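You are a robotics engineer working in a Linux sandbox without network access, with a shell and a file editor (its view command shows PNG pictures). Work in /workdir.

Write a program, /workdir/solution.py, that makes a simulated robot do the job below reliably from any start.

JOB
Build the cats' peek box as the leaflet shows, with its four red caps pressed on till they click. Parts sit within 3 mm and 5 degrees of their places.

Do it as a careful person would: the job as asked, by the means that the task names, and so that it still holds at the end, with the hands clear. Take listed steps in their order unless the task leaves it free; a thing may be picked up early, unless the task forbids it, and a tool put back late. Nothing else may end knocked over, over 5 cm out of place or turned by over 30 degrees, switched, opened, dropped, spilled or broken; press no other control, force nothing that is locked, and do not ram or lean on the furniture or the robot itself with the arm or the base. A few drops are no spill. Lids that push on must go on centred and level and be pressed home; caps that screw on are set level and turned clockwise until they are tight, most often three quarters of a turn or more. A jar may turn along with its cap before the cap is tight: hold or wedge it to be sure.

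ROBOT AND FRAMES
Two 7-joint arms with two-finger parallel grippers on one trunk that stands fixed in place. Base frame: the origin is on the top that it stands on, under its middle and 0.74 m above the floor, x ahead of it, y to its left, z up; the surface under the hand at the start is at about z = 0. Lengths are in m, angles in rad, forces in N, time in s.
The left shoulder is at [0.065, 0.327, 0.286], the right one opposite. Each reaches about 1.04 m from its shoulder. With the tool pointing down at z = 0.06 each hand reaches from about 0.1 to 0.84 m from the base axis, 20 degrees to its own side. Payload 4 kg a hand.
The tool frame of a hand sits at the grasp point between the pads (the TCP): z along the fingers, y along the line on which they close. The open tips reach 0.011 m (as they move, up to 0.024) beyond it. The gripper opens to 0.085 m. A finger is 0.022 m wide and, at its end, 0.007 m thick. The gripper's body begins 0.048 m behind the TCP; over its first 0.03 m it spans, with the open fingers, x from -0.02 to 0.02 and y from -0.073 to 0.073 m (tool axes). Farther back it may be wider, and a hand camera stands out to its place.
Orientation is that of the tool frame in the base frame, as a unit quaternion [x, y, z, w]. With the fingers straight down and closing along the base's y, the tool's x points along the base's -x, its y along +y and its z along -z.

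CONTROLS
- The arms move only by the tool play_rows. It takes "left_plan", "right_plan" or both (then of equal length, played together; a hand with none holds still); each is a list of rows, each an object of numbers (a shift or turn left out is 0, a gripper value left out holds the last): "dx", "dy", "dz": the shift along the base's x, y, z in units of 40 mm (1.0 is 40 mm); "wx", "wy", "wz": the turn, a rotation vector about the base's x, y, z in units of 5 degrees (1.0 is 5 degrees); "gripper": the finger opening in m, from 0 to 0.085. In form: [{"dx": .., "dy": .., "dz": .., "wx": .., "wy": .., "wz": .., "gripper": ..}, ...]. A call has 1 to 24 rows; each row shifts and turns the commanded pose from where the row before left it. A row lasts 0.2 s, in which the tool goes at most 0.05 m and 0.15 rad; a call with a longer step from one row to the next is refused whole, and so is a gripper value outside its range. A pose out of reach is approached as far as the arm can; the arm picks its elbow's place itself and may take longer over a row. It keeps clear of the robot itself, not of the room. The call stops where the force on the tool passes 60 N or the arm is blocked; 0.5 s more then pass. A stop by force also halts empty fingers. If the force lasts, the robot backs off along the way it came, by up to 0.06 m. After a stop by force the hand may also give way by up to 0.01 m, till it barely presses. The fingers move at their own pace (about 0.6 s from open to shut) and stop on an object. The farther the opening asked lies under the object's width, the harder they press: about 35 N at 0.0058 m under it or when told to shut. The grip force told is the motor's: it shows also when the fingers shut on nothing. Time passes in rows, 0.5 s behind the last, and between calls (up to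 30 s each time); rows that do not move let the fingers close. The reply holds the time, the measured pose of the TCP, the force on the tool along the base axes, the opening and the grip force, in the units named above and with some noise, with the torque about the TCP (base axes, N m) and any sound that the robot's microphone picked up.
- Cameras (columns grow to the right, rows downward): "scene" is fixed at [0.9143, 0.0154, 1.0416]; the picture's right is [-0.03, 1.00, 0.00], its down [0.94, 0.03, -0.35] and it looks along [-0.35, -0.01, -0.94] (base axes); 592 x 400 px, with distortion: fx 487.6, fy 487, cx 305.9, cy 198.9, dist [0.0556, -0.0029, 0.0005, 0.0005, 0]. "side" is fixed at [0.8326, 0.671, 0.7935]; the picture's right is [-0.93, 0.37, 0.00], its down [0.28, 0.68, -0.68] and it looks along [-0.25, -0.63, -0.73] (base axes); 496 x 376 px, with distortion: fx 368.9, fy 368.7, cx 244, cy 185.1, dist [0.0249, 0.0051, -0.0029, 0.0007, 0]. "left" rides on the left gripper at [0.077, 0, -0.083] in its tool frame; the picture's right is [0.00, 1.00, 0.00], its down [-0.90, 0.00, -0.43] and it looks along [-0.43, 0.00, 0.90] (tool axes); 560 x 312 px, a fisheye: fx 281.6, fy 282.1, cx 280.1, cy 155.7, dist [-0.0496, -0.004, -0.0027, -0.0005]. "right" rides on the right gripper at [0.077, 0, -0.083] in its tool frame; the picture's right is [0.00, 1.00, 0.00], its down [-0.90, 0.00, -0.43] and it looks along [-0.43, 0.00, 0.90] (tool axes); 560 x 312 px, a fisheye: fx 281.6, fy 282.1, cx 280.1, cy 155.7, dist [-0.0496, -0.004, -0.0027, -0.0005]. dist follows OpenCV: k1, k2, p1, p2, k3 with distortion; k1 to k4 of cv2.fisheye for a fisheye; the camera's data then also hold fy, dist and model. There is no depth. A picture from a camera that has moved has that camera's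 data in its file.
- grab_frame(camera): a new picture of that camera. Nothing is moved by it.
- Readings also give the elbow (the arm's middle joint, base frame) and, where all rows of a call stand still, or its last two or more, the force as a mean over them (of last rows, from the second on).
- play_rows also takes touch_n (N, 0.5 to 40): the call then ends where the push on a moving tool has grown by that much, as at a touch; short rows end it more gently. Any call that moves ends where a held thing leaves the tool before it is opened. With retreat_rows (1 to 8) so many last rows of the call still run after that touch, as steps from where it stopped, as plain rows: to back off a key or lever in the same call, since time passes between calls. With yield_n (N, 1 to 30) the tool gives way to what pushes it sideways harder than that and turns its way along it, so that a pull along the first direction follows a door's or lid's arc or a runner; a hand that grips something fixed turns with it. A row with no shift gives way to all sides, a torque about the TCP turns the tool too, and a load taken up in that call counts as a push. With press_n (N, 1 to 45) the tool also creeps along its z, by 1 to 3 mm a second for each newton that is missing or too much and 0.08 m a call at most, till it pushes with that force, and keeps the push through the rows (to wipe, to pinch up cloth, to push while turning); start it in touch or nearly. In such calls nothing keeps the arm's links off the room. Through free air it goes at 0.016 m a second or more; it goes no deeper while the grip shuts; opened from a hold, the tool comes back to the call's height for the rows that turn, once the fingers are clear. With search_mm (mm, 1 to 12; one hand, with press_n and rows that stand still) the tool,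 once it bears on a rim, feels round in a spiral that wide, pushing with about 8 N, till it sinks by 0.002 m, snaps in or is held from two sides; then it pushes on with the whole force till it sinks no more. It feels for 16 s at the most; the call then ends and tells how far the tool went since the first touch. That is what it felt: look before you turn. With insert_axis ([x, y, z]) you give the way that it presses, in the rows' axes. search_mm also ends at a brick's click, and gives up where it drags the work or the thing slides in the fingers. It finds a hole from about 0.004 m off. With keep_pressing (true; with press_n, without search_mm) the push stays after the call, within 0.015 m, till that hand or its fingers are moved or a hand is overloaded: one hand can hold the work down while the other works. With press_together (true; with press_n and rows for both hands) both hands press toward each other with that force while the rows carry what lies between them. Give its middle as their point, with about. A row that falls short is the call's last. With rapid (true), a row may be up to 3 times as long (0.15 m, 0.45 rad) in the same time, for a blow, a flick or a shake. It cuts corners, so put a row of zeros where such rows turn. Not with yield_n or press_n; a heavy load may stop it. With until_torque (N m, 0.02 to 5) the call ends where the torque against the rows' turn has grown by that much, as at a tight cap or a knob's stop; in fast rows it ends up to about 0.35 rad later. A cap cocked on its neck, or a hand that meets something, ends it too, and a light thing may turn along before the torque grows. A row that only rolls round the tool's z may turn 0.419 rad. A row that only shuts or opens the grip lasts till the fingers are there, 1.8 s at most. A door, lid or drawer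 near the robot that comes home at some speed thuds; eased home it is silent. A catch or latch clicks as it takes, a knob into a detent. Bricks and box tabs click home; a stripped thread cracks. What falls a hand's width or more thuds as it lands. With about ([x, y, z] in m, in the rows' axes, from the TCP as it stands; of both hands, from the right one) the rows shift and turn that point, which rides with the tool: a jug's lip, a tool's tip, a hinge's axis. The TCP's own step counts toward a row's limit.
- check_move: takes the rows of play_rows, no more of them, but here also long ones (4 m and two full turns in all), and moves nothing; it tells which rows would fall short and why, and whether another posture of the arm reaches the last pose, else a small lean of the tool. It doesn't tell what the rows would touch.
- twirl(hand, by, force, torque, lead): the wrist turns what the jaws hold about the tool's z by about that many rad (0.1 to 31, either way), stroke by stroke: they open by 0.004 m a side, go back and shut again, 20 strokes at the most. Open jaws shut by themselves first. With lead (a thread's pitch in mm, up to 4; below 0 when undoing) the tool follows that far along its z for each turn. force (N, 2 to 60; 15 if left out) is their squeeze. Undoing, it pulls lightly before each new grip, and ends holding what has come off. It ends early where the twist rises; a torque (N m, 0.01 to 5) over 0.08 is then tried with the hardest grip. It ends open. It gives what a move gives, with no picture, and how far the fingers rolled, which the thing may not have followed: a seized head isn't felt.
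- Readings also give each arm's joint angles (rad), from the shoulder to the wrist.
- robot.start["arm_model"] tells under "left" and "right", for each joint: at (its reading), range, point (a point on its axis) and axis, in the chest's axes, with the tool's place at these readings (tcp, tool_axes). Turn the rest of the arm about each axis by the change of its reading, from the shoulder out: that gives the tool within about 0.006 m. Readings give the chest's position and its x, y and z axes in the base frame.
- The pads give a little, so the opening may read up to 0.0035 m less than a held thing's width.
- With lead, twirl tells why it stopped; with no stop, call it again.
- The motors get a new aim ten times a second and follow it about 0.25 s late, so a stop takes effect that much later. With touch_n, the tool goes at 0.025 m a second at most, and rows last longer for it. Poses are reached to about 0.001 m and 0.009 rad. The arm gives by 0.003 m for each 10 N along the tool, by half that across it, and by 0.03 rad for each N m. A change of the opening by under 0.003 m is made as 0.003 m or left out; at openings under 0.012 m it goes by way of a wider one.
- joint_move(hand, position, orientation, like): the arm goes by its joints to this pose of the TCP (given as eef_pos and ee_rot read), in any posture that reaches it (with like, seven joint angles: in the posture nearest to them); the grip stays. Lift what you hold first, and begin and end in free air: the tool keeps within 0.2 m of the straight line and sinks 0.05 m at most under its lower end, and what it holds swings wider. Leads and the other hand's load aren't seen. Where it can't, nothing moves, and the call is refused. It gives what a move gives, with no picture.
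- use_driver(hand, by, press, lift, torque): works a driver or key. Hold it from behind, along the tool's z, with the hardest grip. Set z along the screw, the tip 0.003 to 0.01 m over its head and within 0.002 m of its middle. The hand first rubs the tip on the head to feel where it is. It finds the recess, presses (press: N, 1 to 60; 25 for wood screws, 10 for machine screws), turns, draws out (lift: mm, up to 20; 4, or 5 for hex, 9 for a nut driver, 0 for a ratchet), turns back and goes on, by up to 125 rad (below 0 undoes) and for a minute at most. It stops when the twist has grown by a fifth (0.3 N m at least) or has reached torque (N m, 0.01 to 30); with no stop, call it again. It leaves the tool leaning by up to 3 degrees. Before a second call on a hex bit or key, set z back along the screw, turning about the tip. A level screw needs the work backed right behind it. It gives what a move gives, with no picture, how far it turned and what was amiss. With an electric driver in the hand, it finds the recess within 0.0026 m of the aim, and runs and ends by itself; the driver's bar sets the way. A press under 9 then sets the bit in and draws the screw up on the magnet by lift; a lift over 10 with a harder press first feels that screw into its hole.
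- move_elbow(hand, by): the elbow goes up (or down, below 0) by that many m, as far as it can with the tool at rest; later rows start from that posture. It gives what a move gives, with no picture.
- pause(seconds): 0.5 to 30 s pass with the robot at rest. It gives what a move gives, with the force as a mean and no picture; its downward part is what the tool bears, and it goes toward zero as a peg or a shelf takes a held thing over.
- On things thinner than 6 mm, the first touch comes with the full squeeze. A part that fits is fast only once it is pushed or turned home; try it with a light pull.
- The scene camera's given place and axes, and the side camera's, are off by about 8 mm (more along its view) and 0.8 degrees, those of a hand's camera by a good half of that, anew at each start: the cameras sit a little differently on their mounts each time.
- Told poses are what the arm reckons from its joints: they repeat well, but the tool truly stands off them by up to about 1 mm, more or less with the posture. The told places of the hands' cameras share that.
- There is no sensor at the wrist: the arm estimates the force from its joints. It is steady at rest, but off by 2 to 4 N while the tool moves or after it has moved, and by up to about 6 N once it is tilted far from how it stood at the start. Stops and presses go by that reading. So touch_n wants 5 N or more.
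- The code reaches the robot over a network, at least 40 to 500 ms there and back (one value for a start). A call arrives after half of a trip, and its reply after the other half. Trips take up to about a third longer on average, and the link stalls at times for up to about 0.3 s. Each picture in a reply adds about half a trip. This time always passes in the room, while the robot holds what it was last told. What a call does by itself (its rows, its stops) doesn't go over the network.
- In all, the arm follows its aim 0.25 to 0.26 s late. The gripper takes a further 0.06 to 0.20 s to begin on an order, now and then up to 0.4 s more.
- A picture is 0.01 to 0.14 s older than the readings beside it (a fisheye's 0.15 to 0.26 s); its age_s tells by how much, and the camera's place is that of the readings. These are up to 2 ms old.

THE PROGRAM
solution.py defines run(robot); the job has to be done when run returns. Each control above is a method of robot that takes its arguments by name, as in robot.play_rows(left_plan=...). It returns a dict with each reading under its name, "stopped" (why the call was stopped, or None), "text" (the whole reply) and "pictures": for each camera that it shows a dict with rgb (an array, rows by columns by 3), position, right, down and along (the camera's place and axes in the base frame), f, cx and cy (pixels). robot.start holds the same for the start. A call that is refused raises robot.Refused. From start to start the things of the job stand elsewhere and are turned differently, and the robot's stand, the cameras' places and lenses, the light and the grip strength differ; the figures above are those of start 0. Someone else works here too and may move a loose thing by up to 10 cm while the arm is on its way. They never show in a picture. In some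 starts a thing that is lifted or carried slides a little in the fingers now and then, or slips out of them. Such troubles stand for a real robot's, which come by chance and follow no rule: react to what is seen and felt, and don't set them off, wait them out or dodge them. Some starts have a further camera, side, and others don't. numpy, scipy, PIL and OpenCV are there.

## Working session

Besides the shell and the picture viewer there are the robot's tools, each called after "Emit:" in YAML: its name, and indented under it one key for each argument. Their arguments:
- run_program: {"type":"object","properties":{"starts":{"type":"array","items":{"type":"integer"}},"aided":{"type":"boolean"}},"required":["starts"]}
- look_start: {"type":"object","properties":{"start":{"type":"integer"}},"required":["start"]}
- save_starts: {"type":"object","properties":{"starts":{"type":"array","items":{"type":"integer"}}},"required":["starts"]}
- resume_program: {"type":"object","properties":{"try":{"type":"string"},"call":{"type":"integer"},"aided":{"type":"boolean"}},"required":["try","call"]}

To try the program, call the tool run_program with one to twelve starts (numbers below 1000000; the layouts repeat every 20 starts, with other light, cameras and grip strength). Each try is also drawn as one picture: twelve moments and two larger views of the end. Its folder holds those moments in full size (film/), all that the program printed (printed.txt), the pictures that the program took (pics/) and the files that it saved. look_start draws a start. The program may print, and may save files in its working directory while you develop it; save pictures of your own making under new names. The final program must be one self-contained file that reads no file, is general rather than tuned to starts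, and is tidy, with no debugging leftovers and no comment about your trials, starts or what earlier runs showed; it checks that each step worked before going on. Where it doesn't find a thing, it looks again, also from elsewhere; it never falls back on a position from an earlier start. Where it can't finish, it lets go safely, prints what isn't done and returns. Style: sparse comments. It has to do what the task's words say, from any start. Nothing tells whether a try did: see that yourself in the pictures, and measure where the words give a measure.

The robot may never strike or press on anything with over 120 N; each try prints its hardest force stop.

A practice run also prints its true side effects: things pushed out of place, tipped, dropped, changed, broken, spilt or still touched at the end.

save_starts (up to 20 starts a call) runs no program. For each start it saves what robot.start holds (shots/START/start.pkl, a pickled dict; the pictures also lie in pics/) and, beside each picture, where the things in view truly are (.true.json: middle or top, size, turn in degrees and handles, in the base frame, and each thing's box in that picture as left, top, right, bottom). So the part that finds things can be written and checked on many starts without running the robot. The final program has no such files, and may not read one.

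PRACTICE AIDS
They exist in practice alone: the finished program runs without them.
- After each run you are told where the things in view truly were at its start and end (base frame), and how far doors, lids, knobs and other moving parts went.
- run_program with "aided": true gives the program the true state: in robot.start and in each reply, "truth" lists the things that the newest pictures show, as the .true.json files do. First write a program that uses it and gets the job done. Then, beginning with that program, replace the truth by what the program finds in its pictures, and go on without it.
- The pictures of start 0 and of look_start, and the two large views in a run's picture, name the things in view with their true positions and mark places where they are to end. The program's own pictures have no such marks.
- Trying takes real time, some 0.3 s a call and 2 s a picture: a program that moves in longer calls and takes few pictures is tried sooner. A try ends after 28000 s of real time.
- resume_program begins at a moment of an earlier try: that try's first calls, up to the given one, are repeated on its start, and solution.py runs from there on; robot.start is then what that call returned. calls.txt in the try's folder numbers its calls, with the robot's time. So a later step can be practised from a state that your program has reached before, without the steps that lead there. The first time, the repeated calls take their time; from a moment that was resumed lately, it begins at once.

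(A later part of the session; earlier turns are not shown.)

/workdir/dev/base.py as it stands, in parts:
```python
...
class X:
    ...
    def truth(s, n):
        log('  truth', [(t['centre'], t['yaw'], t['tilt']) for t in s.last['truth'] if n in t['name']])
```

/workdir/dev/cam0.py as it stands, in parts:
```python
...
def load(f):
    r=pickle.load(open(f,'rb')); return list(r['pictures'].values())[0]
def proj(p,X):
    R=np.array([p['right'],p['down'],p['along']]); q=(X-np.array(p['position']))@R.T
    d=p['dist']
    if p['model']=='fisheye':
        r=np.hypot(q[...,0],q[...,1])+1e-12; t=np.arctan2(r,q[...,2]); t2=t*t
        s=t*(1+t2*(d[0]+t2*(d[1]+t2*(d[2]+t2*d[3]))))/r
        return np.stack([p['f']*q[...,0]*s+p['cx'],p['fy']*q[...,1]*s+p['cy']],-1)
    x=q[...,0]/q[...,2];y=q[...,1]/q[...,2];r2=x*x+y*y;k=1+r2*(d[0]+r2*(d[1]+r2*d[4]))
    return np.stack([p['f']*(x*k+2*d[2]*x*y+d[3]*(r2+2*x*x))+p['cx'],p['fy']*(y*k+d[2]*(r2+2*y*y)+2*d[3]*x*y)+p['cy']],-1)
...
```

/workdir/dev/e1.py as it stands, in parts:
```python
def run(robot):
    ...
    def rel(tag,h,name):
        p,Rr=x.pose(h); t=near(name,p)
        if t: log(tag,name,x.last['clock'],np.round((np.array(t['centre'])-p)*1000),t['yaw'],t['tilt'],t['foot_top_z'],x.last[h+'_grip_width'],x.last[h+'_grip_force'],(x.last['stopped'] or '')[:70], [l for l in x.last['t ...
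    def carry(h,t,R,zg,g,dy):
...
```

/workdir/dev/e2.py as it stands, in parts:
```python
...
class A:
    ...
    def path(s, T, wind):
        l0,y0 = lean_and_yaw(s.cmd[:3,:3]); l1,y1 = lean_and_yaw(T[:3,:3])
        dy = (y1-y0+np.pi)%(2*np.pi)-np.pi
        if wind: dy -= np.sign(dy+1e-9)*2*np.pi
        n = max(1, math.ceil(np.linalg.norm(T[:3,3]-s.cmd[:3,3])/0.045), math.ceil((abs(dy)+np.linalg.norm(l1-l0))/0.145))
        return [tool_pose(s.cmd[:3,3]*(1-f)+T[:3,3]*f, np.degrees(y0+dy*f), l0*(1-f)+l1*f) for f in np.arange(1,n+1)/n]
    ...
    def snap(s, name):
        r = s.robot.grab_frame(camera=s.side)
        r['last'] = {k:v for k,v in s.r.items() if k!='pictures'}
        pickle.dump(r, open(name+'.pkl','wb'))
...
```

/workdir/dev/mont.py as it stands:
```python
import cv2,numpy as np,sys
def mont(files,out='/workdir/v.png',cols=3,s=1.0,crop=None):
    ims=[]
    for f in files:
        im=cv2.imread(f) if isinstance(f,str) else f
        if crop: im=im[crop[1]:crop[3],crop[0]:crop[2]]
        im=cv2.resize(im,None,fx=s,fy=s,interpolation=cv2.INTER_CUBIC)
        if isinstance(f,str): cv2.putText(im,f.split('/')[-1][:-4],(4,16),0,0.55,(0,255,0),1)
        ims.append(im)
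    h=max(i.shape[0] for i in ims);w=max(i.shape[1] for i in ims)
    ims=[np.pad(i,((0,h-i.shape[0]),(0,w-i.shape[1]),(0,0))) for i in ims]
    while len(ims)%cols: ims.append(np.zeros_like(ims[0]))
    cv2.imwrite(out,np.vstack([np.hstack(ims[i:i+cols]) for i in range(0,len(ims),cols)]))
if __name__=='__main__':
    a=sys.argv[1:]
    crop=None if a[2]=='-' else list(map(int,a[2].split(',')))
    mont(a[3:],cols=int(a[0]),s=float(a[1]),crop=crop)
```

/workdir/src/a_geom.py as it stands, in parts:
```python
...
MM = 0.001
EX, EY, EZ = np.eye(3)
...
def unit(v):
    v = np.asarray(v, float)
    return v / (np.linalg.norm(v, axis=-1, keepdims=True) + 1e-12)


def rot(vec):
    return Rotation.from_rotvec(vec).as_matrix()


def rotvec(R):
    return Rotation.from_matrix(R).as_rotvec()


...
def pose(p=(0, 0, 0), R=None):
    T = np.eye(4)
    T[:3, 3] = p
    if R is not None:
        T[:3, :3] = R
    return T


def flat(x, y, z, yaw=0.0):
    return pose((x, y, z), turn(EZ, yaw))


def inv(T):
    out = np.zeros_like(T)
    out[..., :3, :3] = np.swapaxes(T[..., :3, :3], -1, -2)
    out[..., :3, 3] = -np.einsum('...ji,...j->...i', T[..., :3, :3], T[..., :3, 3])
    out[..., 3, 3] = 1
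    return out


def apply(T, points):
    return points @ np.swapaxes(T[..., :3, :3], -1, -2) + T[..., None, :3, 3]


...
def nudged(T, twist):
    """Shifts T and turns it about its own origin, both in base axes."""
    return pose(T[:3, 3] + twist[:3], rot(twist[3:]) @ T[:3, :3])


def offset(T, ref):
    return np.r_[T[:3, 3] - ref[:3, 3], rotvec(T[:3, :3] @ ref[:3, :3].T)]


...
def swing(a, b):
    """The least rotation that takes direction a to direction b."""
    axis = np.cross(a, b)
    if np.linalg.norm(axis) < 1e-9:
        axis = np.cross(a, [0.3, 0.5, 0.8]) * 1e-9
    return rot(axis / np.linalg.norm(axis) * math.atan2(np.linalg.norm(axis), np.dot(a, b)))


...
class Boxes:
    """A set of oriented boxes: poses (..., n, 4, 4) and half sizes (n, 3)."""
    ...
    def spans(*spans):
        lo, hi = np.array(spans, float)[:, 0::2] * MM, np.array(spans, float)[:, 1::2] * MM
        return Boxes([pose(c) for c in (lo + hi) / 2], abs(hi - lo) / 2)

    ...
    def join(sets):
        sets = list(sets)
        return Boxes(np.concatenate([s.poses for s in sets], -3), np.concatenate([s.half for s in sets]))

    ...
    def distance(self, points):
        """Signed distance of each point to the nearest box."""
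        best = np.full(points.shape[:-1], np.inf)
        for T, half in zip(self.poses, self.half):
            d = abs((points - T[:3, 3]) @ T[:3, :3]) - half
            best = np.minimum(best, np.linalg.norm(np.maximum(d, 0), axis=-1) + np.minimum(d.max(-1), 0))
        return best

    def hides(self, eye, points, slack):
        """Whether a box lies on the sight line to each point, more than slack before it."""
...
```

```bash
cd /workdir && cat > src/b_shapes.py <<'E'


# ---------------------------------------------------------------- shapes

class Shape:
    """A part as boxes less cuts, with upright rods and round holes (mm), and the edges that it shows."""

    def __init__(self, solid=(), cuts=(), rods=(), holes=(), corner=0.0, step=3.0, colour='wood'):
        self.colour, self.rods = colour, np.array(rods, float).reshape(-1, 5) * MM
        self.core, self.hull = (Boxes.spans(*solid, *[(x - r * k, x + r * k, y - r * k, y + r * k, z0, z1)
                                                      for x, y, z0, z1, r in rods]) for k in (0.72, 1.0))
        corners = self.hull.corners().reshape(-1, 3)
        self.lo, self.hi = corners.min(0), corners.max(0)
        self.middle = (self.lo + self.hi) / 2
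        self.radius = np.linalg.norm(self.hi - self.middle)
        self.cuts = Boxes.spans(*cuts) if cuts else None
        rows = [row for span in (*solid, *cuts) for row in self.straight_edges(span, step)]
        for x, y, z0, z1, r in rods:
            for z, up in ((z0, -EZ), (z1, EZ)):
                rows += self.round_edges((x, y, z), up, r, 1, step)
        for centre, up, r in holes:
            rows += self.round_edges(centre, up, r, -1, step)
        rows = np.array(rows)
        if corner:
            rows = rows[(abs(rows[:, :2] - self.middle[:2]) < (self.hi - self.middle)[:2] - corner * MM).any(1)]
        self.points, self.along, self.normals = rows[:, :3], rows[:, 3:6], rows[:, 6:12].reshape(-1, 2, 3)
        self.convex, self.step = rows[:, 12] > 0, step * MM

    def inside(self, points):
        full = self.core.distance(points) < 0
        return full & (self.cuts.distance(points) > 0) if self.cuts else full

    def straight_edges(self, span, step):
        ends = np.sort(np.reshape(span, (3, 2)), 1) * MM
        for a, i, j in itertools.product(range(3), (0, 1), (0, 1)):
            u, v, w = np.roll(np.eye(3), -a, 0)
            count = max(1, round((ends[a, 1] - ends[a, 0]) / MM / step))
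            at = ends[a, 0] + (np.arange(count) + 0.5) / count * (ends[a, 1] - ends[a, 0])
            points = at[:, None] * u + ends[(a + 1) % 3, i] * v + ends[(a + 2) % 3, j] * w
            sides = np.array([(1, 1), (1, -1), (-1, 1), (-1, -1)])
            for p, full in zip(points, self.inside(points[:, None] + sides @ [v, w] * 0.1 * MM)):
                if full.sum() in (1, 3):
                    s = -sides[full][0] if full.sum() == 1 else sides[~full][0]
                    yield np.r_[p, u, s[0] * v, s[1] * w, full.sum() == 1]

    def round_edges(self, centre, up, r, outward, step):
        count = max(12, round(2 * math.pi * r / step))
        angles = (np.arange(count) + 0.5) * 2 * math.pi / count
        radial = np.c_[np.cos(angles), np.sin(angles), 0 * angles] @ swing(EZ, up).T
        points = (np.array(centre) + r * radial) * MM
        convex = (outward < 0) | ~self.inside(points + 0.2 * MM * up)
        return [np.r_[p, np.cross(up, n), up if c else -up, outward * n, c] for p, n, c in zip(points, radial, convex)]

    def edges(self, eye):
        """Points and directions of the edges that face an eye, all in the part's own axes."""
        facing = np.einsum('nkj,nj->nk', self.normals, unit(eye - self.points)) > 0.03
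        seen = np.where(self.convex, facing.any(1), facing.all(1))
        points, along = [self.points[seen]], [self.along[seen]]
        for x, y, z0, z1, r in self.rods:
            far = math.hypot(eye[0] - x, eye[1] - y)
            if far > 1.5 * r:
                count = max(2, round((z1 - z0) / self.step))
                for sign in (-1, 1):
                    a = math.atan2(eye[1] - y, eye[0] - x) + sign * math.acos(r / far)
                    points.append([(x + r * math.cos(a), y + r * math.sin(a), z0 + (z1 - z0) * (k + 0.5) / count)
                                   for k in range(count)])
                    along.append([EZ] * count)
        return np.concatenate(points), np.concatenate(along)


def mirrored(x, y):
    return [(sx * x, sy * y) for sx, sy in ((1, 1), (-1, 1), (-1, -1), (1, -1))]


def square(x, y, half, z0, z1):
    return x - half, x + half, y - half, y + half, z0, z1


def panel(length, height, peek, colour, notch=None):
    x, z, r = peek
    return Shape([(-length / 2, length / 2, -2.5, 2.5, 0, height)], [(-2.9, 2.9, -9, 9, *notch)] if notch else (),
                 holes=[((s * x, 2.5 * side, z), side * EY, r) for s in (-1, 1) for side in (-1, 1)], colour=colour)


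CORNERS = mirrored(97, 67)
FLOOR = Shape([(-115, 115, -85, 85, 0, 16)],
              [square(x, y, 6.25, 4, 20) for x, y in CORNERS]
              + [(-94.5, 94.5, -2.8, 2.8, 12, 20), (-2.8, 2.8, -64.5, 64.5, 12, 20)], corner=7, step=4)
LID = Shape([(-115, 115, -85, 85, 0, 6)], rods=[(0, 0, 6, 30, 11)],
            holes=[((x, y, z), up, r) for places, r in ((CORNERS, 5.5), (mirrored(47.5, 35), 23))
                   for x, y in places for z, up in ((6, EZ), (0, -EZ))], corner=7, step=4)
POST = Shape([square(0, 0, 13, 11, 68), square(0, 0, 6, 0, 11)],
             [(6, 14, -2.8, 2.8, 11, 69), (-2.8, 2.8, 6, 14, 11, 69)], rods=[(0, 0, 68, 84, 5)], step=2.5)
CAP = Shape(rods=[(0, 0, 0, 20, 12)], step=2.5, colour='red')
LONG_DIVIDER = panel(188, 61, (47.5, 32, 16), 'white', (30.5, 70))
SHORT_DIVIDER = panel(128, 61, (35, 32, 16), 'orange', (-9, 30.5))
LONG_WALL = panel(181, 57, (47.5, 28.5, 16), 'green')
SHORT_WALL = panel(121, 57, (30, 28.5, 16), 'yellow')
E
cat > src/c_vision.py <<'E'


# ---------------------------------------------------------------- model fitting

class Thing:
    """A shape at a pose, given in the base frame or in its parent's (another thing, or a hand's name)."""

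    def __init__(self, name, shape, local, parent=None):
        self.name, self.shape, self.local, self.parent = name, shape, local, parent

    def frame(self, tools=None):
        if self.parent is None:
            return np.eye(4)
        return tools[self.parent] if isinstance(self.parent, str) else self.parent.at(tools)

    def at(self, tools=None):
        return self.frame(tools) @ self.local

    def chain(self):
        return [self] + (self.parent.chain() if isinstance(self.parent, Thing) else [])


class Mount:
    """How a camera truly sits, from where it is said to."""

    def __init__(self):
        self.local = np.eye(4)


class View:
    def __init__(self, picture, side, mount, tools, robot_boxes):
        self.side, self.mount, self.tools, self.robot_boxes = side, mount, tools, robot_boxes
        self.rgb = picture['rgb'].astype(np.float32)
        self.size = np.array(self.rgb.shape[1::-1])
        axes = np.column_stack([picture[k] for k in ('right', 'down', 'along')])
        self.told = pose(picture['position'], rot(rotvec(axes)))
        self.focal = np.array([picture['f'], picture.get('fy', picture['f'])])
        self.centre = np.array([picture['cx'], picture['cy']])
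        self.dist, self.fisheye = picture.get('dist', np.zeros(5)), picture.get('model') == 'fisheye'
        self.local = np.eye(4)

    def eye(self, riding=False):
        """The camera's pose; the arm's own error does not count for what rides on the same hand."""
        return self.told @ self.mount.local @ (np.eye(4) if riding else self.local)

    def pixels(self, q):
        d = self.dist
        if self.fisheye:
            r = np.hypot(q[..., 0], q[..., 1]) + 1e-9
            t = np.minimum(np.arctan2(r, q[..., 2]), 1.5)
            t2 = t * t
            xy = q[..., :2] * (t * (1 + t2 * (d[0] + t2 * (d[1] + t2 * (d[2] + t2 * d[3])))) / r)[..., None]
        else:
            xy = np.clip(q[..., :2] / np.maximum(q[..., 2:], 0.01), -1.5, 1.5)
            r2 = (xy * xy).sum(-1, keepdims=True)
            tangent = np.array([d[3], d[2]])
            xy = xy * (1 + r2 * (d[0] + r2 * (d[1] + r2 * d[4])) + 2 * (xy @ tangent)[..., None]) + r2 * tangent
        return xy * self.focal + self.centre

    def project(self, points):
        eye = self.eye()
        return self.pixels((points - eye[:3, 3]) @ eye[:3, :3])

    def shows(self, uv, margin=4):
        framed = ((uv > margin) & (uv < self.size - 1 - margin)).all(-1)
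        return framed & (np.linalg.norm(uv - self.centre, axis=-1) < 276 - margin) if self.fisheye else framed

    def sample(self, image, uv):
        flat_uv = uv.reshape(-1, 2).astype(np.float32)
        padded = np.pad(flat_uv, ((0, -len(flat_uv) % 512), (0, 0))).reshape(-1, 512, 2)
        out = cv2.remap(image, padded, None, cv2.INTER_LINEAR, borderMode=cv2.BORDER_REPLICATE)
        return out.reshape(-1, *image.shape[2:])[:len(flat_uv)].reshape(*uv.shape[:-1], *image.shape[2:])

    def steps_across(self, uv, normal, reach):
        """Offsets and strengths of the colour steps on each short line across an expected edge."""
        at = np.arange(-reach - 1.5, reach + 1.6, 0.5)
        along = normal[:, ::-1] * (1, -1)
        grid = (uv[:, None, None] + at[:, None, None] * normal[:, None, None]
                + np.array([-1.5, -0.5, 0.5, 1.5])[:, None] * along[:, None, None])
        profile = ndimage.gaussian_filter1d(self.sample(self.rgb, grid).mean(2), 1.0, axis=1, mode='nearest')
        slope = np.linalg.norm(profile[:, 3:-1] - profile[:, 1:-3], axis=-1)
        before, here, after = slope[:, :-2], slope[:, 1:-1], slope[:, 2:]
        peak = (here > before) & (here >= after)
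        where = at[3:-3] + 0.25 * (before - after) / np.minimum(before - 2 * here + after, -1e-6)
        contrast = here / (profile[:, 3:-3].mean(-1) + 40)
        return np.where(peak, where, 0), np.where(peak, contrast, 0)


class Sighting:
    """The edge points of one thing that one view can see."""

    def __init__(self, view, thing, others):
        self.view, self.thing = view, thing
        self.riding = thing.chain()[-1].parent == view.side
        eye, T = view.eye(self.riding), thing.at(view.tools)
        points, along = thing.shape.edges(apply(inv(T), eye[None, :3, 3])[0])
        self.points, self.along = points, along
        uv, _, _, length = self.image()
        keep = view.shows(uv) & (length > 0.2)
        if keep.any():
            world = apply(T, points[keep])
            keep[keep] = ~(others.hides(eye[:3, 3], world, 0.6 * MM) | view.robot_boxes.hides(eye[:3, 3], world, 0))
        self.points, self.along = points[keep], along[keep]
        self.share = np.minimum(1, length[keep] * thing.shape.step / MM / 4)

    def image(self):
        T = inv(self.view.eye(self.riding)) @ self.thing.at(self.view.tools)
        q = apply(T, self.points)
        uv = self.view.pixels(q)
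        ahead = self.view.pixels(q + self.along @ T[:3, :3].T * 0.01 * MM) - uv
        return uv, unit(ahead)[:, ::-1] * (1, -1), q, np.linalg.norm(ahead, axis=1) * 100

    def match(self, spread):
        """Offset of the likeliest picture edge from each model point, and the trust in it."""
        uv, normal, q, _ = self.image()
        where, contrast = self.view.steps_across(uv, normal, math.ceil(2.5 * spread))
        odds = np.minimum(contrast / 0.04, 5) ** 2 * np.exp(-0.5 * (where / spread) ** 2)
        best = odds.argmax(1)[:, None]
        trust = np.take_along_axis(odds, best, 1)[:, 0] / (odds.sum(1) + 1)
        return np.take_along_axis(where, best, 1)[:, 0], trust, uv, normal, q

    def support(self):
        gap, trust = self.match(1.0)[:2]
        return (trust * np.exp(-0.5 * (gap / 0.9) ** 2)) @ self.share, self.share.sum()

    def equations(self, spread):
        gap, trust, uv, normal, q = self.match(spread)
        view, eye = self.view, self.view.eye(self.riding)
        slope = np.einsum('nkj,nj->nk', view.pixels(q[:, None] + np.eye(3) * 1e-5) - uv[:, None], normal) * 1e5
        by_eye = -np.c_[slope, np.cross(q, slope)]
        blocks = {view.mount: by_eye} if self.riding else {view.mount: by_eye, view: by_eye}
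        for link in self.thing.chain():
            to_parent = inv(link.frame(view.tools)) @ eye
            push = slope @ to_parent[:3, :3].T
            blocks[link] = np.c_[push, np.cross(apply(to_parent, q) - link.local[:3, 3], push)]
        return blocks, gap, trust * self.share / (1 + (gap / (0.6 * spread)) ** 2)


def sightings(views, things, scene):
    found = []
    for view in views:
        others = Boxes.join(t.shape.core.at(t.at(view.tools)) for t in {*scene, *things})
        found += [Sighting(view, thing, others) for thing in things]
    return [s for s in found if len(s.points) > 3]


def sigma(x, y, z, rx, ry, rz):
    """Spreads of a pose, from mm and degrees."""
    return np.r_[np.array([x, y, z]) * MM, np.radians([rx, ry, rz])]


def fit(views, things, free, scene=(), spreads=(3, 2.2, 1.6, 1.2, 1, 0.8, 0.8)):
    """Lays the things' edges on the pictures by moving all that free names, within the spreads it gives."""
    slots = {key: slice(6 * i, 6 * i + 6) for i, key in enumerate(free)}
    before = {key: key.local.copy() for key in free}
    prior = np.concatenate([free[key] for key in free]) ** -2.0
    for i, spread in enumerate(spreads):
        if i % 3 == 0:
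            seen = sightings(views, things, scene)
        H = np.diag(prior)
        g = prior * np.concatenate([offset(before[key], key.local) for key in free])
        for s in seen:
            blocks, gap, weight = s.equations(spread)
            keys = [key for key in blocks if key in slots]
            if keys:
                index = np.concatenate([np.r_[slots[key]] for key in keys])
                J = np.hstack([blocks[key] for key in keys])
                weighted = J.T * weight * 1.5
                H[np.ix_(index, index)] += weighted @ J
                g[index] += weighted @ gap
        move = np.linalg.solve(H, g)
        for key in free:
            key.local = nudged(key.local, move[slots[key]])
    doubt = np.sqrt(np.diag(np.linalg.inv(H)))
    return {key: doubt[slots[key]] for key in free}


def support(views, thing, scene=()):
    """The share of a thing's edges in view that the pictures bear out, and how many are in view."""
    total = sum((np.array(s.support()) for s in sightings(views, [thing], scene)), np.zeros(2))
    return total[0] / (total[1] + 5), total[1]
E
cat > dev/lib.py <<'E'
import pickle,glob,sys,os,time
for f in sorted(glob.glob('/workdir/src/*.py')): exec(compile(open(f).read(),f,'exec'))
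sys.path.insert(0,'/workdir/dev')
from mont import mont
np.set_printoptions(precision=2,suppress=True,linewidth=170)
TOLD={'left':pose((0.07683,-0.00097,-0.0833),rot(np.radians([-20,-19.98,88.33]))),'right':pose((0.07575,-0.00035,-0.08225),rot(np.radians([-20,-19.98,88.33])))}
def fingers(w):
    h=w/2*1000; t=(-0.0335+math.sqrt(0.0575**2-(w/2-0.0055)**2))*1000
    return Boxes.spans(*[b for s in (-1,1) for b in ((-12.5,12.5,s*(h-1),s*(h+9),t-40,t+1),(-21,21,s*(h-1),s*(h+33),t-80,t-36))])
def mkview(f,mounts):
    r=pickle.load(open(f,'rb')); side,p=list(r['pictures'].items())[0]
    v=View(p,side,mounts[side],{},None); T=v.told@inv(TOLD[side]); v.tools={side:T}
    v.robot_boxes=fingers(r['last'][side+'_grip_width'] if 'last' in r else 0.085).at(T); v.name=os.path.basename(f)[:-4]; v.truth=r.get('truth')
    return v
def draw(v,things,scene=(),s=2,box=None,res=True):
    im=cv2.resize(v.rgb.astype(np.uint8)[:,:,::-1],None,fx=s,fy=s,interpolation=cv2.INTER_CUBIC); im=np.ascontiguousarray(im); allp=[]
    for si in sightings([v],things,scene):
        gap,trust,uv,n,q=si.match(1.0); allp.append(uv)
        for p,g,t in zip(uv,gap,trust):
            c=(0,255,0) if t>0.4 and abs(g)<0.6 else (0,255,255) if t>0.4 else (255,0,255)
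            cv2.circle(im,tuple(np.round(((p+0.5)*s-0.5)*16).astype(int)),10 if s<3 else 16,c,-1,cv2.LINE_AA,4)
    if box:
        c=v.project(box[0][None])[0] if box[0] is not None else np.concatenate(allp).mean(0)
        c=((c+.5)*s).astype(int); w,h=box[1]*s//2,box[2]*s//2
        im=np.pad(im,((2000,2000),(2000,2000),(0,0)))[2000+c[1]-h:2000+c[1]+h,2000+c[0]-w:2000+c[0]+w].copy()
    cv2.putText(im,getattr(v,'name',''),(4,16),0,0.55,(0,255,0),1)
    return im
def mmdeg(d): return np.r_[d[:3]*1000,np.degrees(d[3:])]
E
cat > dev/t1.py <<'E'
exec(open('/workdir/dev/lib.py').read())
def calib(s,extra=()):
    d=f'runs/009_start{s}'; fx,fy,T0=pickle.load(open(d+'/truth.pkl','rb'))
    mounts={'left':Mount(),'right':Mount()}
    views=[mkview(f,mounts) for f in sorted(glob.glob(d+'/[sf][LR]?.pkl'))+[f'{d}/{e}.pkl' for e in extra]]
    floor=Thing('floor',FLOOR,flat(fx,fy,0.01,90))
    things=[floor]
    for sh,dx in ((LONG_WALL,-.095),(LONG_WALL,-.045),(SHORT_WALL,.005),(SHORT_WALL,.055),(SHORT_DIVIDER,.105),(LONG_DIVIDER,.155)):
        things.append(Thing('p',sh,flat(fx+dx,fy+.275,0.01,90)))
    lid=[t for t in T0 if t['name']=='peek box lid']
    free={m:sigma(5,5,5,.6,.6,.6) for m in mounts.values()}
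    fit(views,[floor],free,things,spreads=(8,8,6,6,4,4,3,3))
    if lid and lid[0]['tilt']==0:
        things.append(Thing('lid',LID,flat(*lid[0]['centre'][:2],0.018,lid[0]['yaw'])))
    free={m:sigma(5,5,5,.6,.6,.6) for m in mounts.values()}
    free.update({t:sigma(2,2,.05,.05,.05,1) for t in things})
    free.update({v:sigma(.4,.4,.4,.06,.06,.06) for v in views})
    t=time.time(); db=fit(views,things,free,spreads=(3,3,2,2,1.5,1,1,.8,.8,.8))
    return fx,fy,mounts,views,things,db
if __name__=='__main__':
  for s in map(int,sys.argv[1:]):
    fx,fy,mounts,views,things,db=calib(s)
    print(s,[ (mmdeg(offset(m.local,np.eye(4)))) for m in mounts.values()],mmdeg(db[mounts['left']]))
    print('  floor',mmdeg(offset(things[0].local,flat(fx,fy,.01,90))),'support',[round(support(views,t,things)[0],2) for t in things])
    J=np.array([mmdeg(offset(v.local,np.eye(4))) for v in views]); print('  jitter rms',np.sqrt((J**2).mean(0)))
  mont([draw(v,things) for v in views if v.name in ('fL0','fR1','sL4','sL1','sR1','sR4')],cols=2,s=0.85)
E
time python3 dev/t1.py 101 103 106 109 111 113 116 115
```

```text
101 [array([ 0.5 ,  0.73, -0.45, -0.19, -0.3 ,  0.3 ]), array([-3.12,  0.9 ,  0.06, -0.2 ,  0.36,  0.03])] [0.19 0.23 0.16 0.04 0.03 0.04]
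  floor [ 0.13 -0.25  0.03 -0.01 -0.03 -0.03] support [np.float64(0.89), np.float64(0.67), np.float64(0.71), np.float64(0.7), np.float64(0.74), np.float64(0.68), np.float64(0.61), np.float64(0.78)]
  jitter rms [0.22 0.18 0.28 0.02 0.02 0.02]
103 [array([ 2.26, -8.43, -0.55,  0.21,  0.11,  0.18]), array([ 6.64, -3.67,  3.43,  0.29,  0.01, -0.07])] [0.19 0.21 0.16 0.04 0.03 0.03]
  floor [-0.62 -0.2  -0.01  0.02  0.02 -0.03] support [np.float64(0.89), np.float64(0.78), np.float64(0.77), np.float64(0.78), np.float64(0.81), np.float64(0.75), np.float64(0.72), np.float64(0.87)]
  jitter rms [0.32 0.29 0.17 0.04 0.03 0.03]
106 [array([-0.61,  0.03, -0.68, -0.31, -0.01, -0.16]), array([ 0.09, -2.9 , -2.82, -0.36,  0.21,  0.15])] [0.19 0.22 0.16 0.04 0.03 0.04]
  floor [-0.17  0.17  0.01  0.01  0.   -0.04] support [np.float64(0.88), np.float64(0.71), np.float64(0.73), np.float64(0.74), np.float64(0.76), np.float64(0.7), np.float64(0.66), np.float64(0.83)]
  jitter rms [0.22 0.25 0.19 0.04 0.03 0.05]
109 [array([ 0.57, -1.67, -8.79, -0.  , -0.22, -0.04]), array([ 3.56,  1.91, -3.21, -0.21, -0.04, -0.1 ])] [0.19 0.23 0.16 0.04 0.03 0.03]
  floor [-0.06 -0.54  0.02 -0.04  0.01  0.  ] support [np.float64(0.89), np.float64(0.69), np.float64(0.73), np.float64(0.74), np.float64(0.77), np.float64(0.7), np.float64(0.7), np.float64(0.84)]
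  jitter rms [0.17 0.11 0.14 0.02 0.02 0.02]
111 [array([ 0.08, -0.61,  2.69,  0.17, -0.  ,  0.14]), array([ 1.95,  1.47, -2.79, -0.01,  0.52, -0.61])] [0.21 0.23 0.17 0.04 0.04 0.04]
  floor [ 0.12  0.29  0.   -0.   -0.03  0.02] support [np.float64(0.89), np.float64(0.73), np.float64(0.75), np.float64(0.74), np.float64(0.78), np.float64(0.71), np.float64(0.71)]
  jitter rms [0.15 0.16 0.18 0.02 0.03 0.03]
113 [array([-0.65, -1.24, -8.64,  0.07, -0.31, -0.43]), array([ 3.26, -2.  , -1.68, -0.28, -0.01, -0.17])] [0.22 0.22 0.18 0.03 0.03 0.04]
  floor [-0.23  0.43  0.03 -0.   -0.02  0.05] support [np.float64(0.87), np.float64(0.73), np.float64(0.75), np.float64(0.74), np.float64(0.76), np.float64(0.75), np.float64(0.71), np.float64(0.75)]
  jitter rms [0.25 0.2  0.18 0.03 0.03 0.03]
116 [array([ 1.27,  0.79,  1.46, -0.05,  0.17, -0.34]), array([ 0.67, -0.23,  6.32,  0.07,  0.27,  0.06])] [0.19 0.21 0.15 0.04 0.03 0.04]
  floor [-0.23  0.04 -0.01  0.02  0.01 -0.01] support [np.float64(0.89), np.float64(0.76), np.float64(0.77), np.float64(0.79), np.float64(0.8), np.float64(0.74), np.float64(0.74), np.float64(0.87)]
  jitter rms [0.21 0.14 0.24 0.02 0.03 0.06]
115 [array([ 0.16,  0.35, -2.26,  0.41, -0.51,  0.28]), array([-0.69,  1.41, -2.72,  0.28,  0.29, -0.25])] [0.19 0.23 0.16 0.04 0.03 0.03]
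  floor [-0.07  0.07  0.01 -0.02 -0.01 -0.  ] support [np.float64(0.92), np.float64(0.73), np.float64(0.74), np.float64(0.75), np.float64(0.74), np.float64(0.76), np.float64(0.7), np.float64(0.85)]
  jitter rms [0.17 0.12 0.15 0.02 0.02 0.03]
real	0m19.393s
user	0m20.075s
sys	0m0.236s
```

View /workdir/v.png

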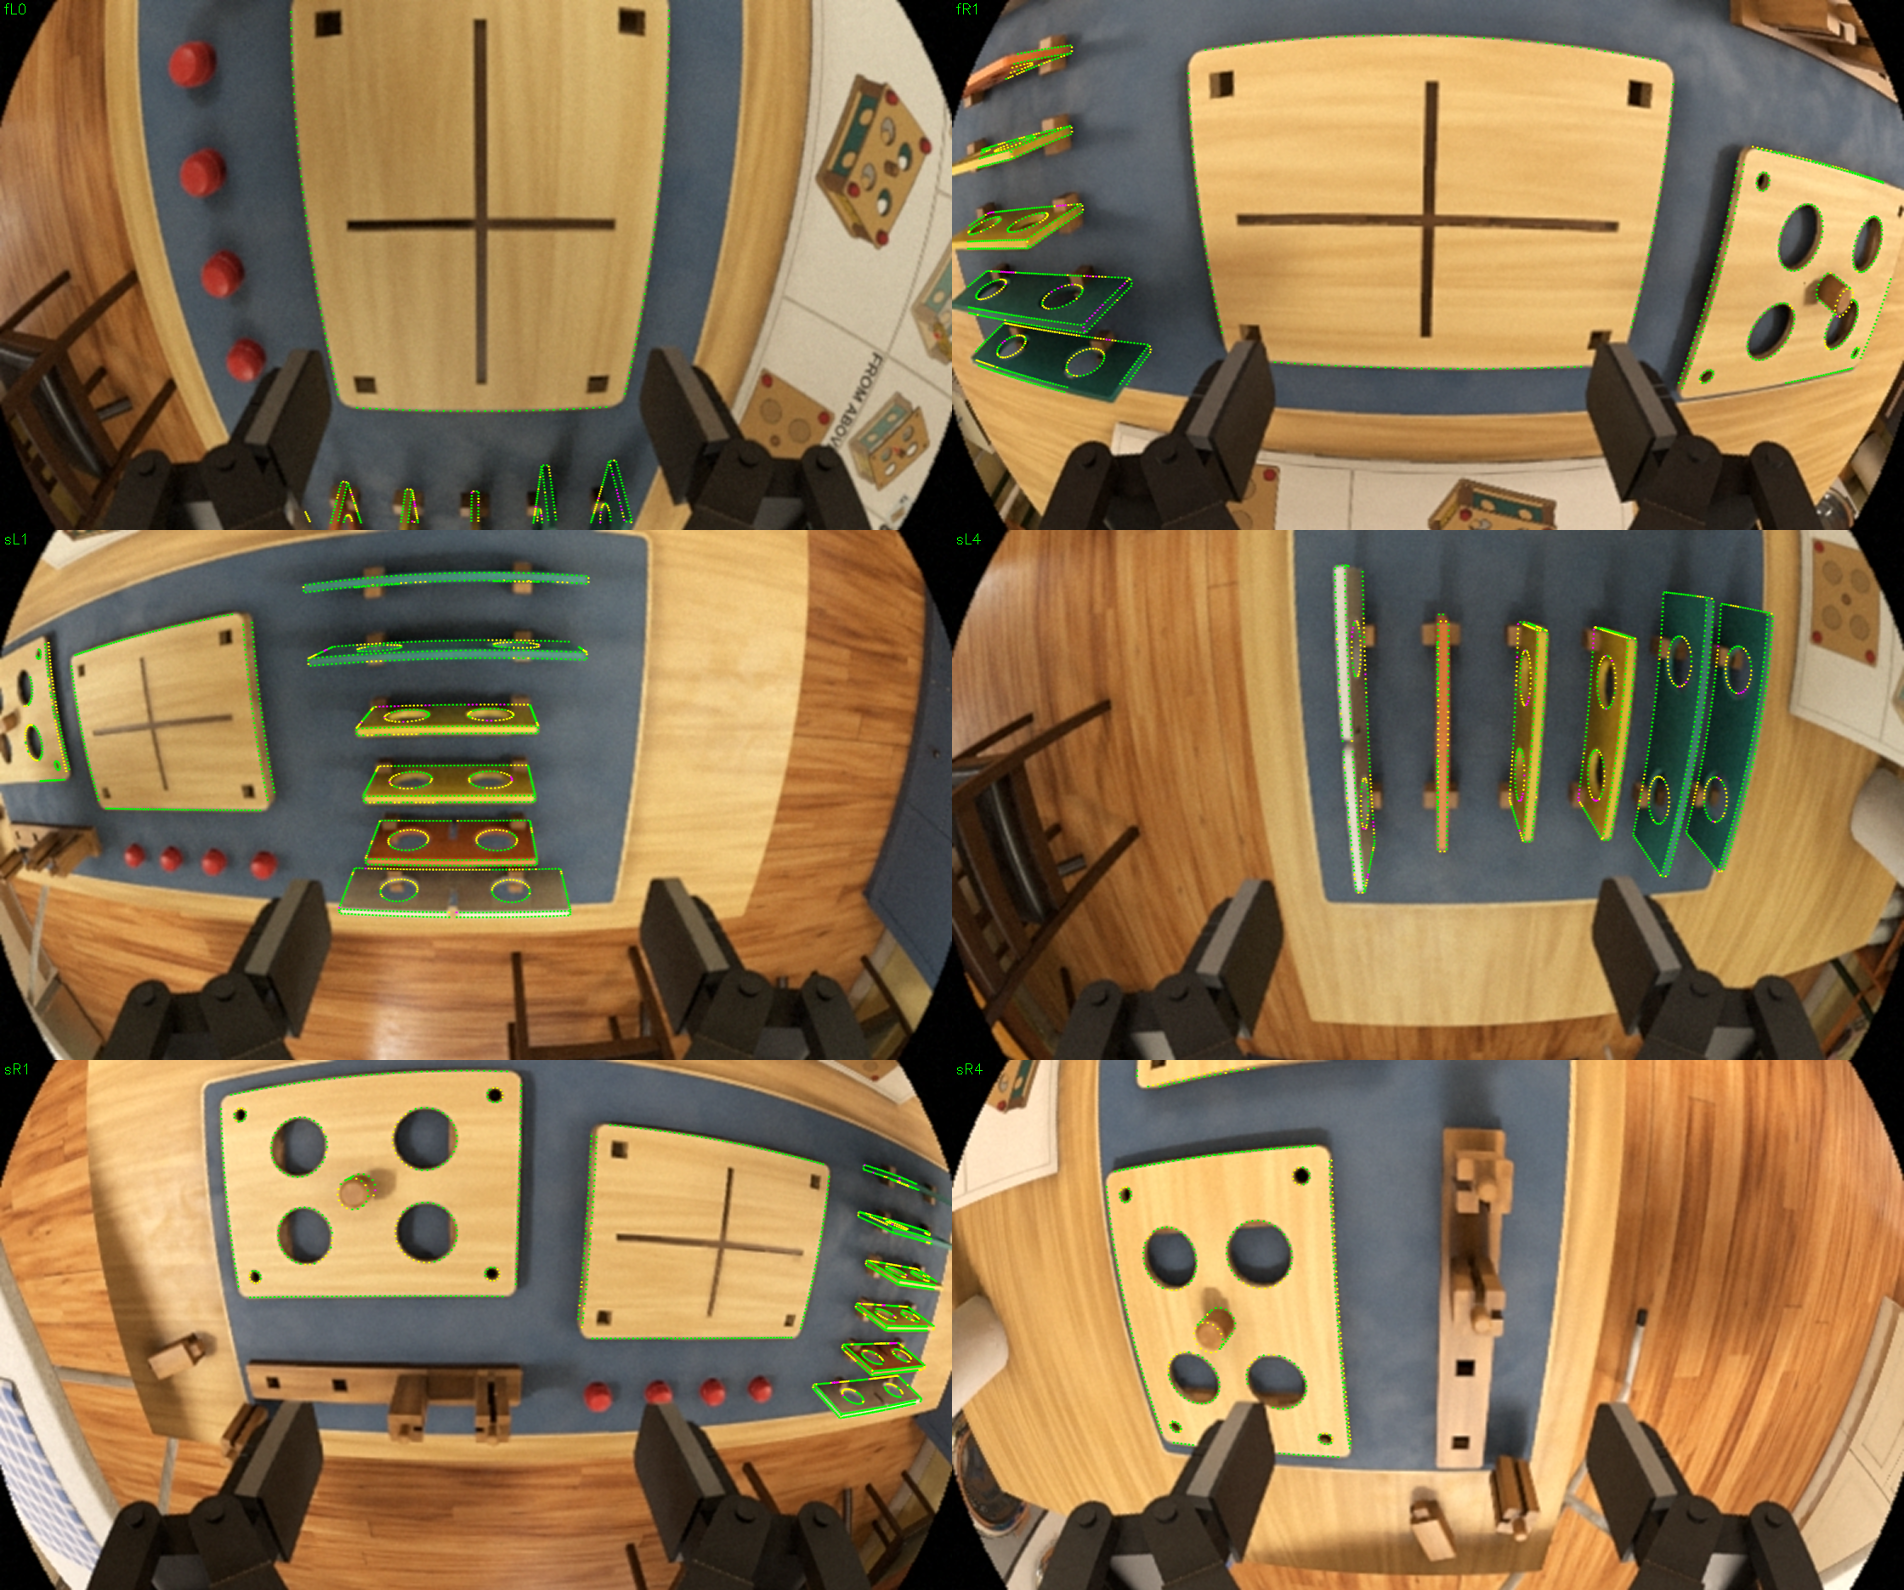

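```bash
cd /workdir && python3 - <<'E'
import re
s=open('src/b_shapes.py').read()
s=s.replace("6.25, 4, 20)","6.25, 4, 16)").replace("2.8, 12, 20)","2.8, 12, 16)").replace("64.5, 12, 20)","64.5, 12, 16)")
s=s.replace("[(6, 14, -2.8, 2.8, 11, 69), (-2.8, 2.8, 6, 14, 11, 69)]","[(6, 13, -2.8, 2.8, 11, 68), (-2.8, 2.8, 6, 13, 11, 68)]")
s=s.replace("-2.9, 2.9, -9, 9,","-2.9, 2.9, -2.5, 2.5,").replace("(30.5, 70)","(30.5, 61)").replace("(-9, 30.5)","(0, 30.5)")
open('src/b_shapes.py','w').write(s)
E
cat >> dev/lib.py <<'E'
def ortho(v,o,u,w,hu,hv,res=0.00025,grid=0.01,gain=1):
    a=np.arange(-hu,hu,res);b=np.arange(-hv,hv,res)
    X=np.array(o)+a[None,:,None]*np.array(u)+b[:,None,None]*np.array(w)
    m=v.project(X).astype(np.float32)
    im=np.clip(cv2.remap(v.rgb[:,:,::-1].copy(),m[...,0],m[...,1],cv2.INTER_CUBIC)*gain,0,255).astype(np.uint8)
    for g in np.arange(-50,51)*grid:
        for h in np.arange(-50,51)*grid:
            cv2.circle(im,(int(round((g+hu)/res)),int(round((h+hv)/res))),2 if (abs(g)<1e-6 or abs(h)<1e-6) else 1,(255,0,255),-1)
    cv2.putText(im,getattr(v,'name',''),(4,16),0,0.55,(0,255,0),1)
    return im
E
cat > dev/t2.py <<'E'
exec(open('/workdir/dev/t1.py').read().split("if __name__")[0])
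fx,fy,mounts,views,things,db=calib(116,['w0','w1','w2','w3'])
V={v.name:v for v in views}
mont([V[n].rgb.astype(np.uint8)[:,:,::-1] for n in ('w0','w1','w2','w3')]+[pickle.load(open(f'runs/009_start116/g{i}.pkl','rb'))['pictures']['right']['rgb'][:,:,::-1] for i in range(4)],cols=2,s=1.5,out='v2.png')
ims=[]
for t,n in ((things[1],'w0'),(things[2],'w1'),(things[3],'w1'),(things[4],'w2'),(things[5],'w2'),(things[6],'w3')):
    T=t.local; ims.append(ortho(V[n],T[:3,3]-2.5e-3*EX+0.03*EZ,EY,-EZ,0.1,0.04,gain=1.5))
mont(ims,cols=2)
E
python3 dev/t2.py
```

```text
(no output)
```

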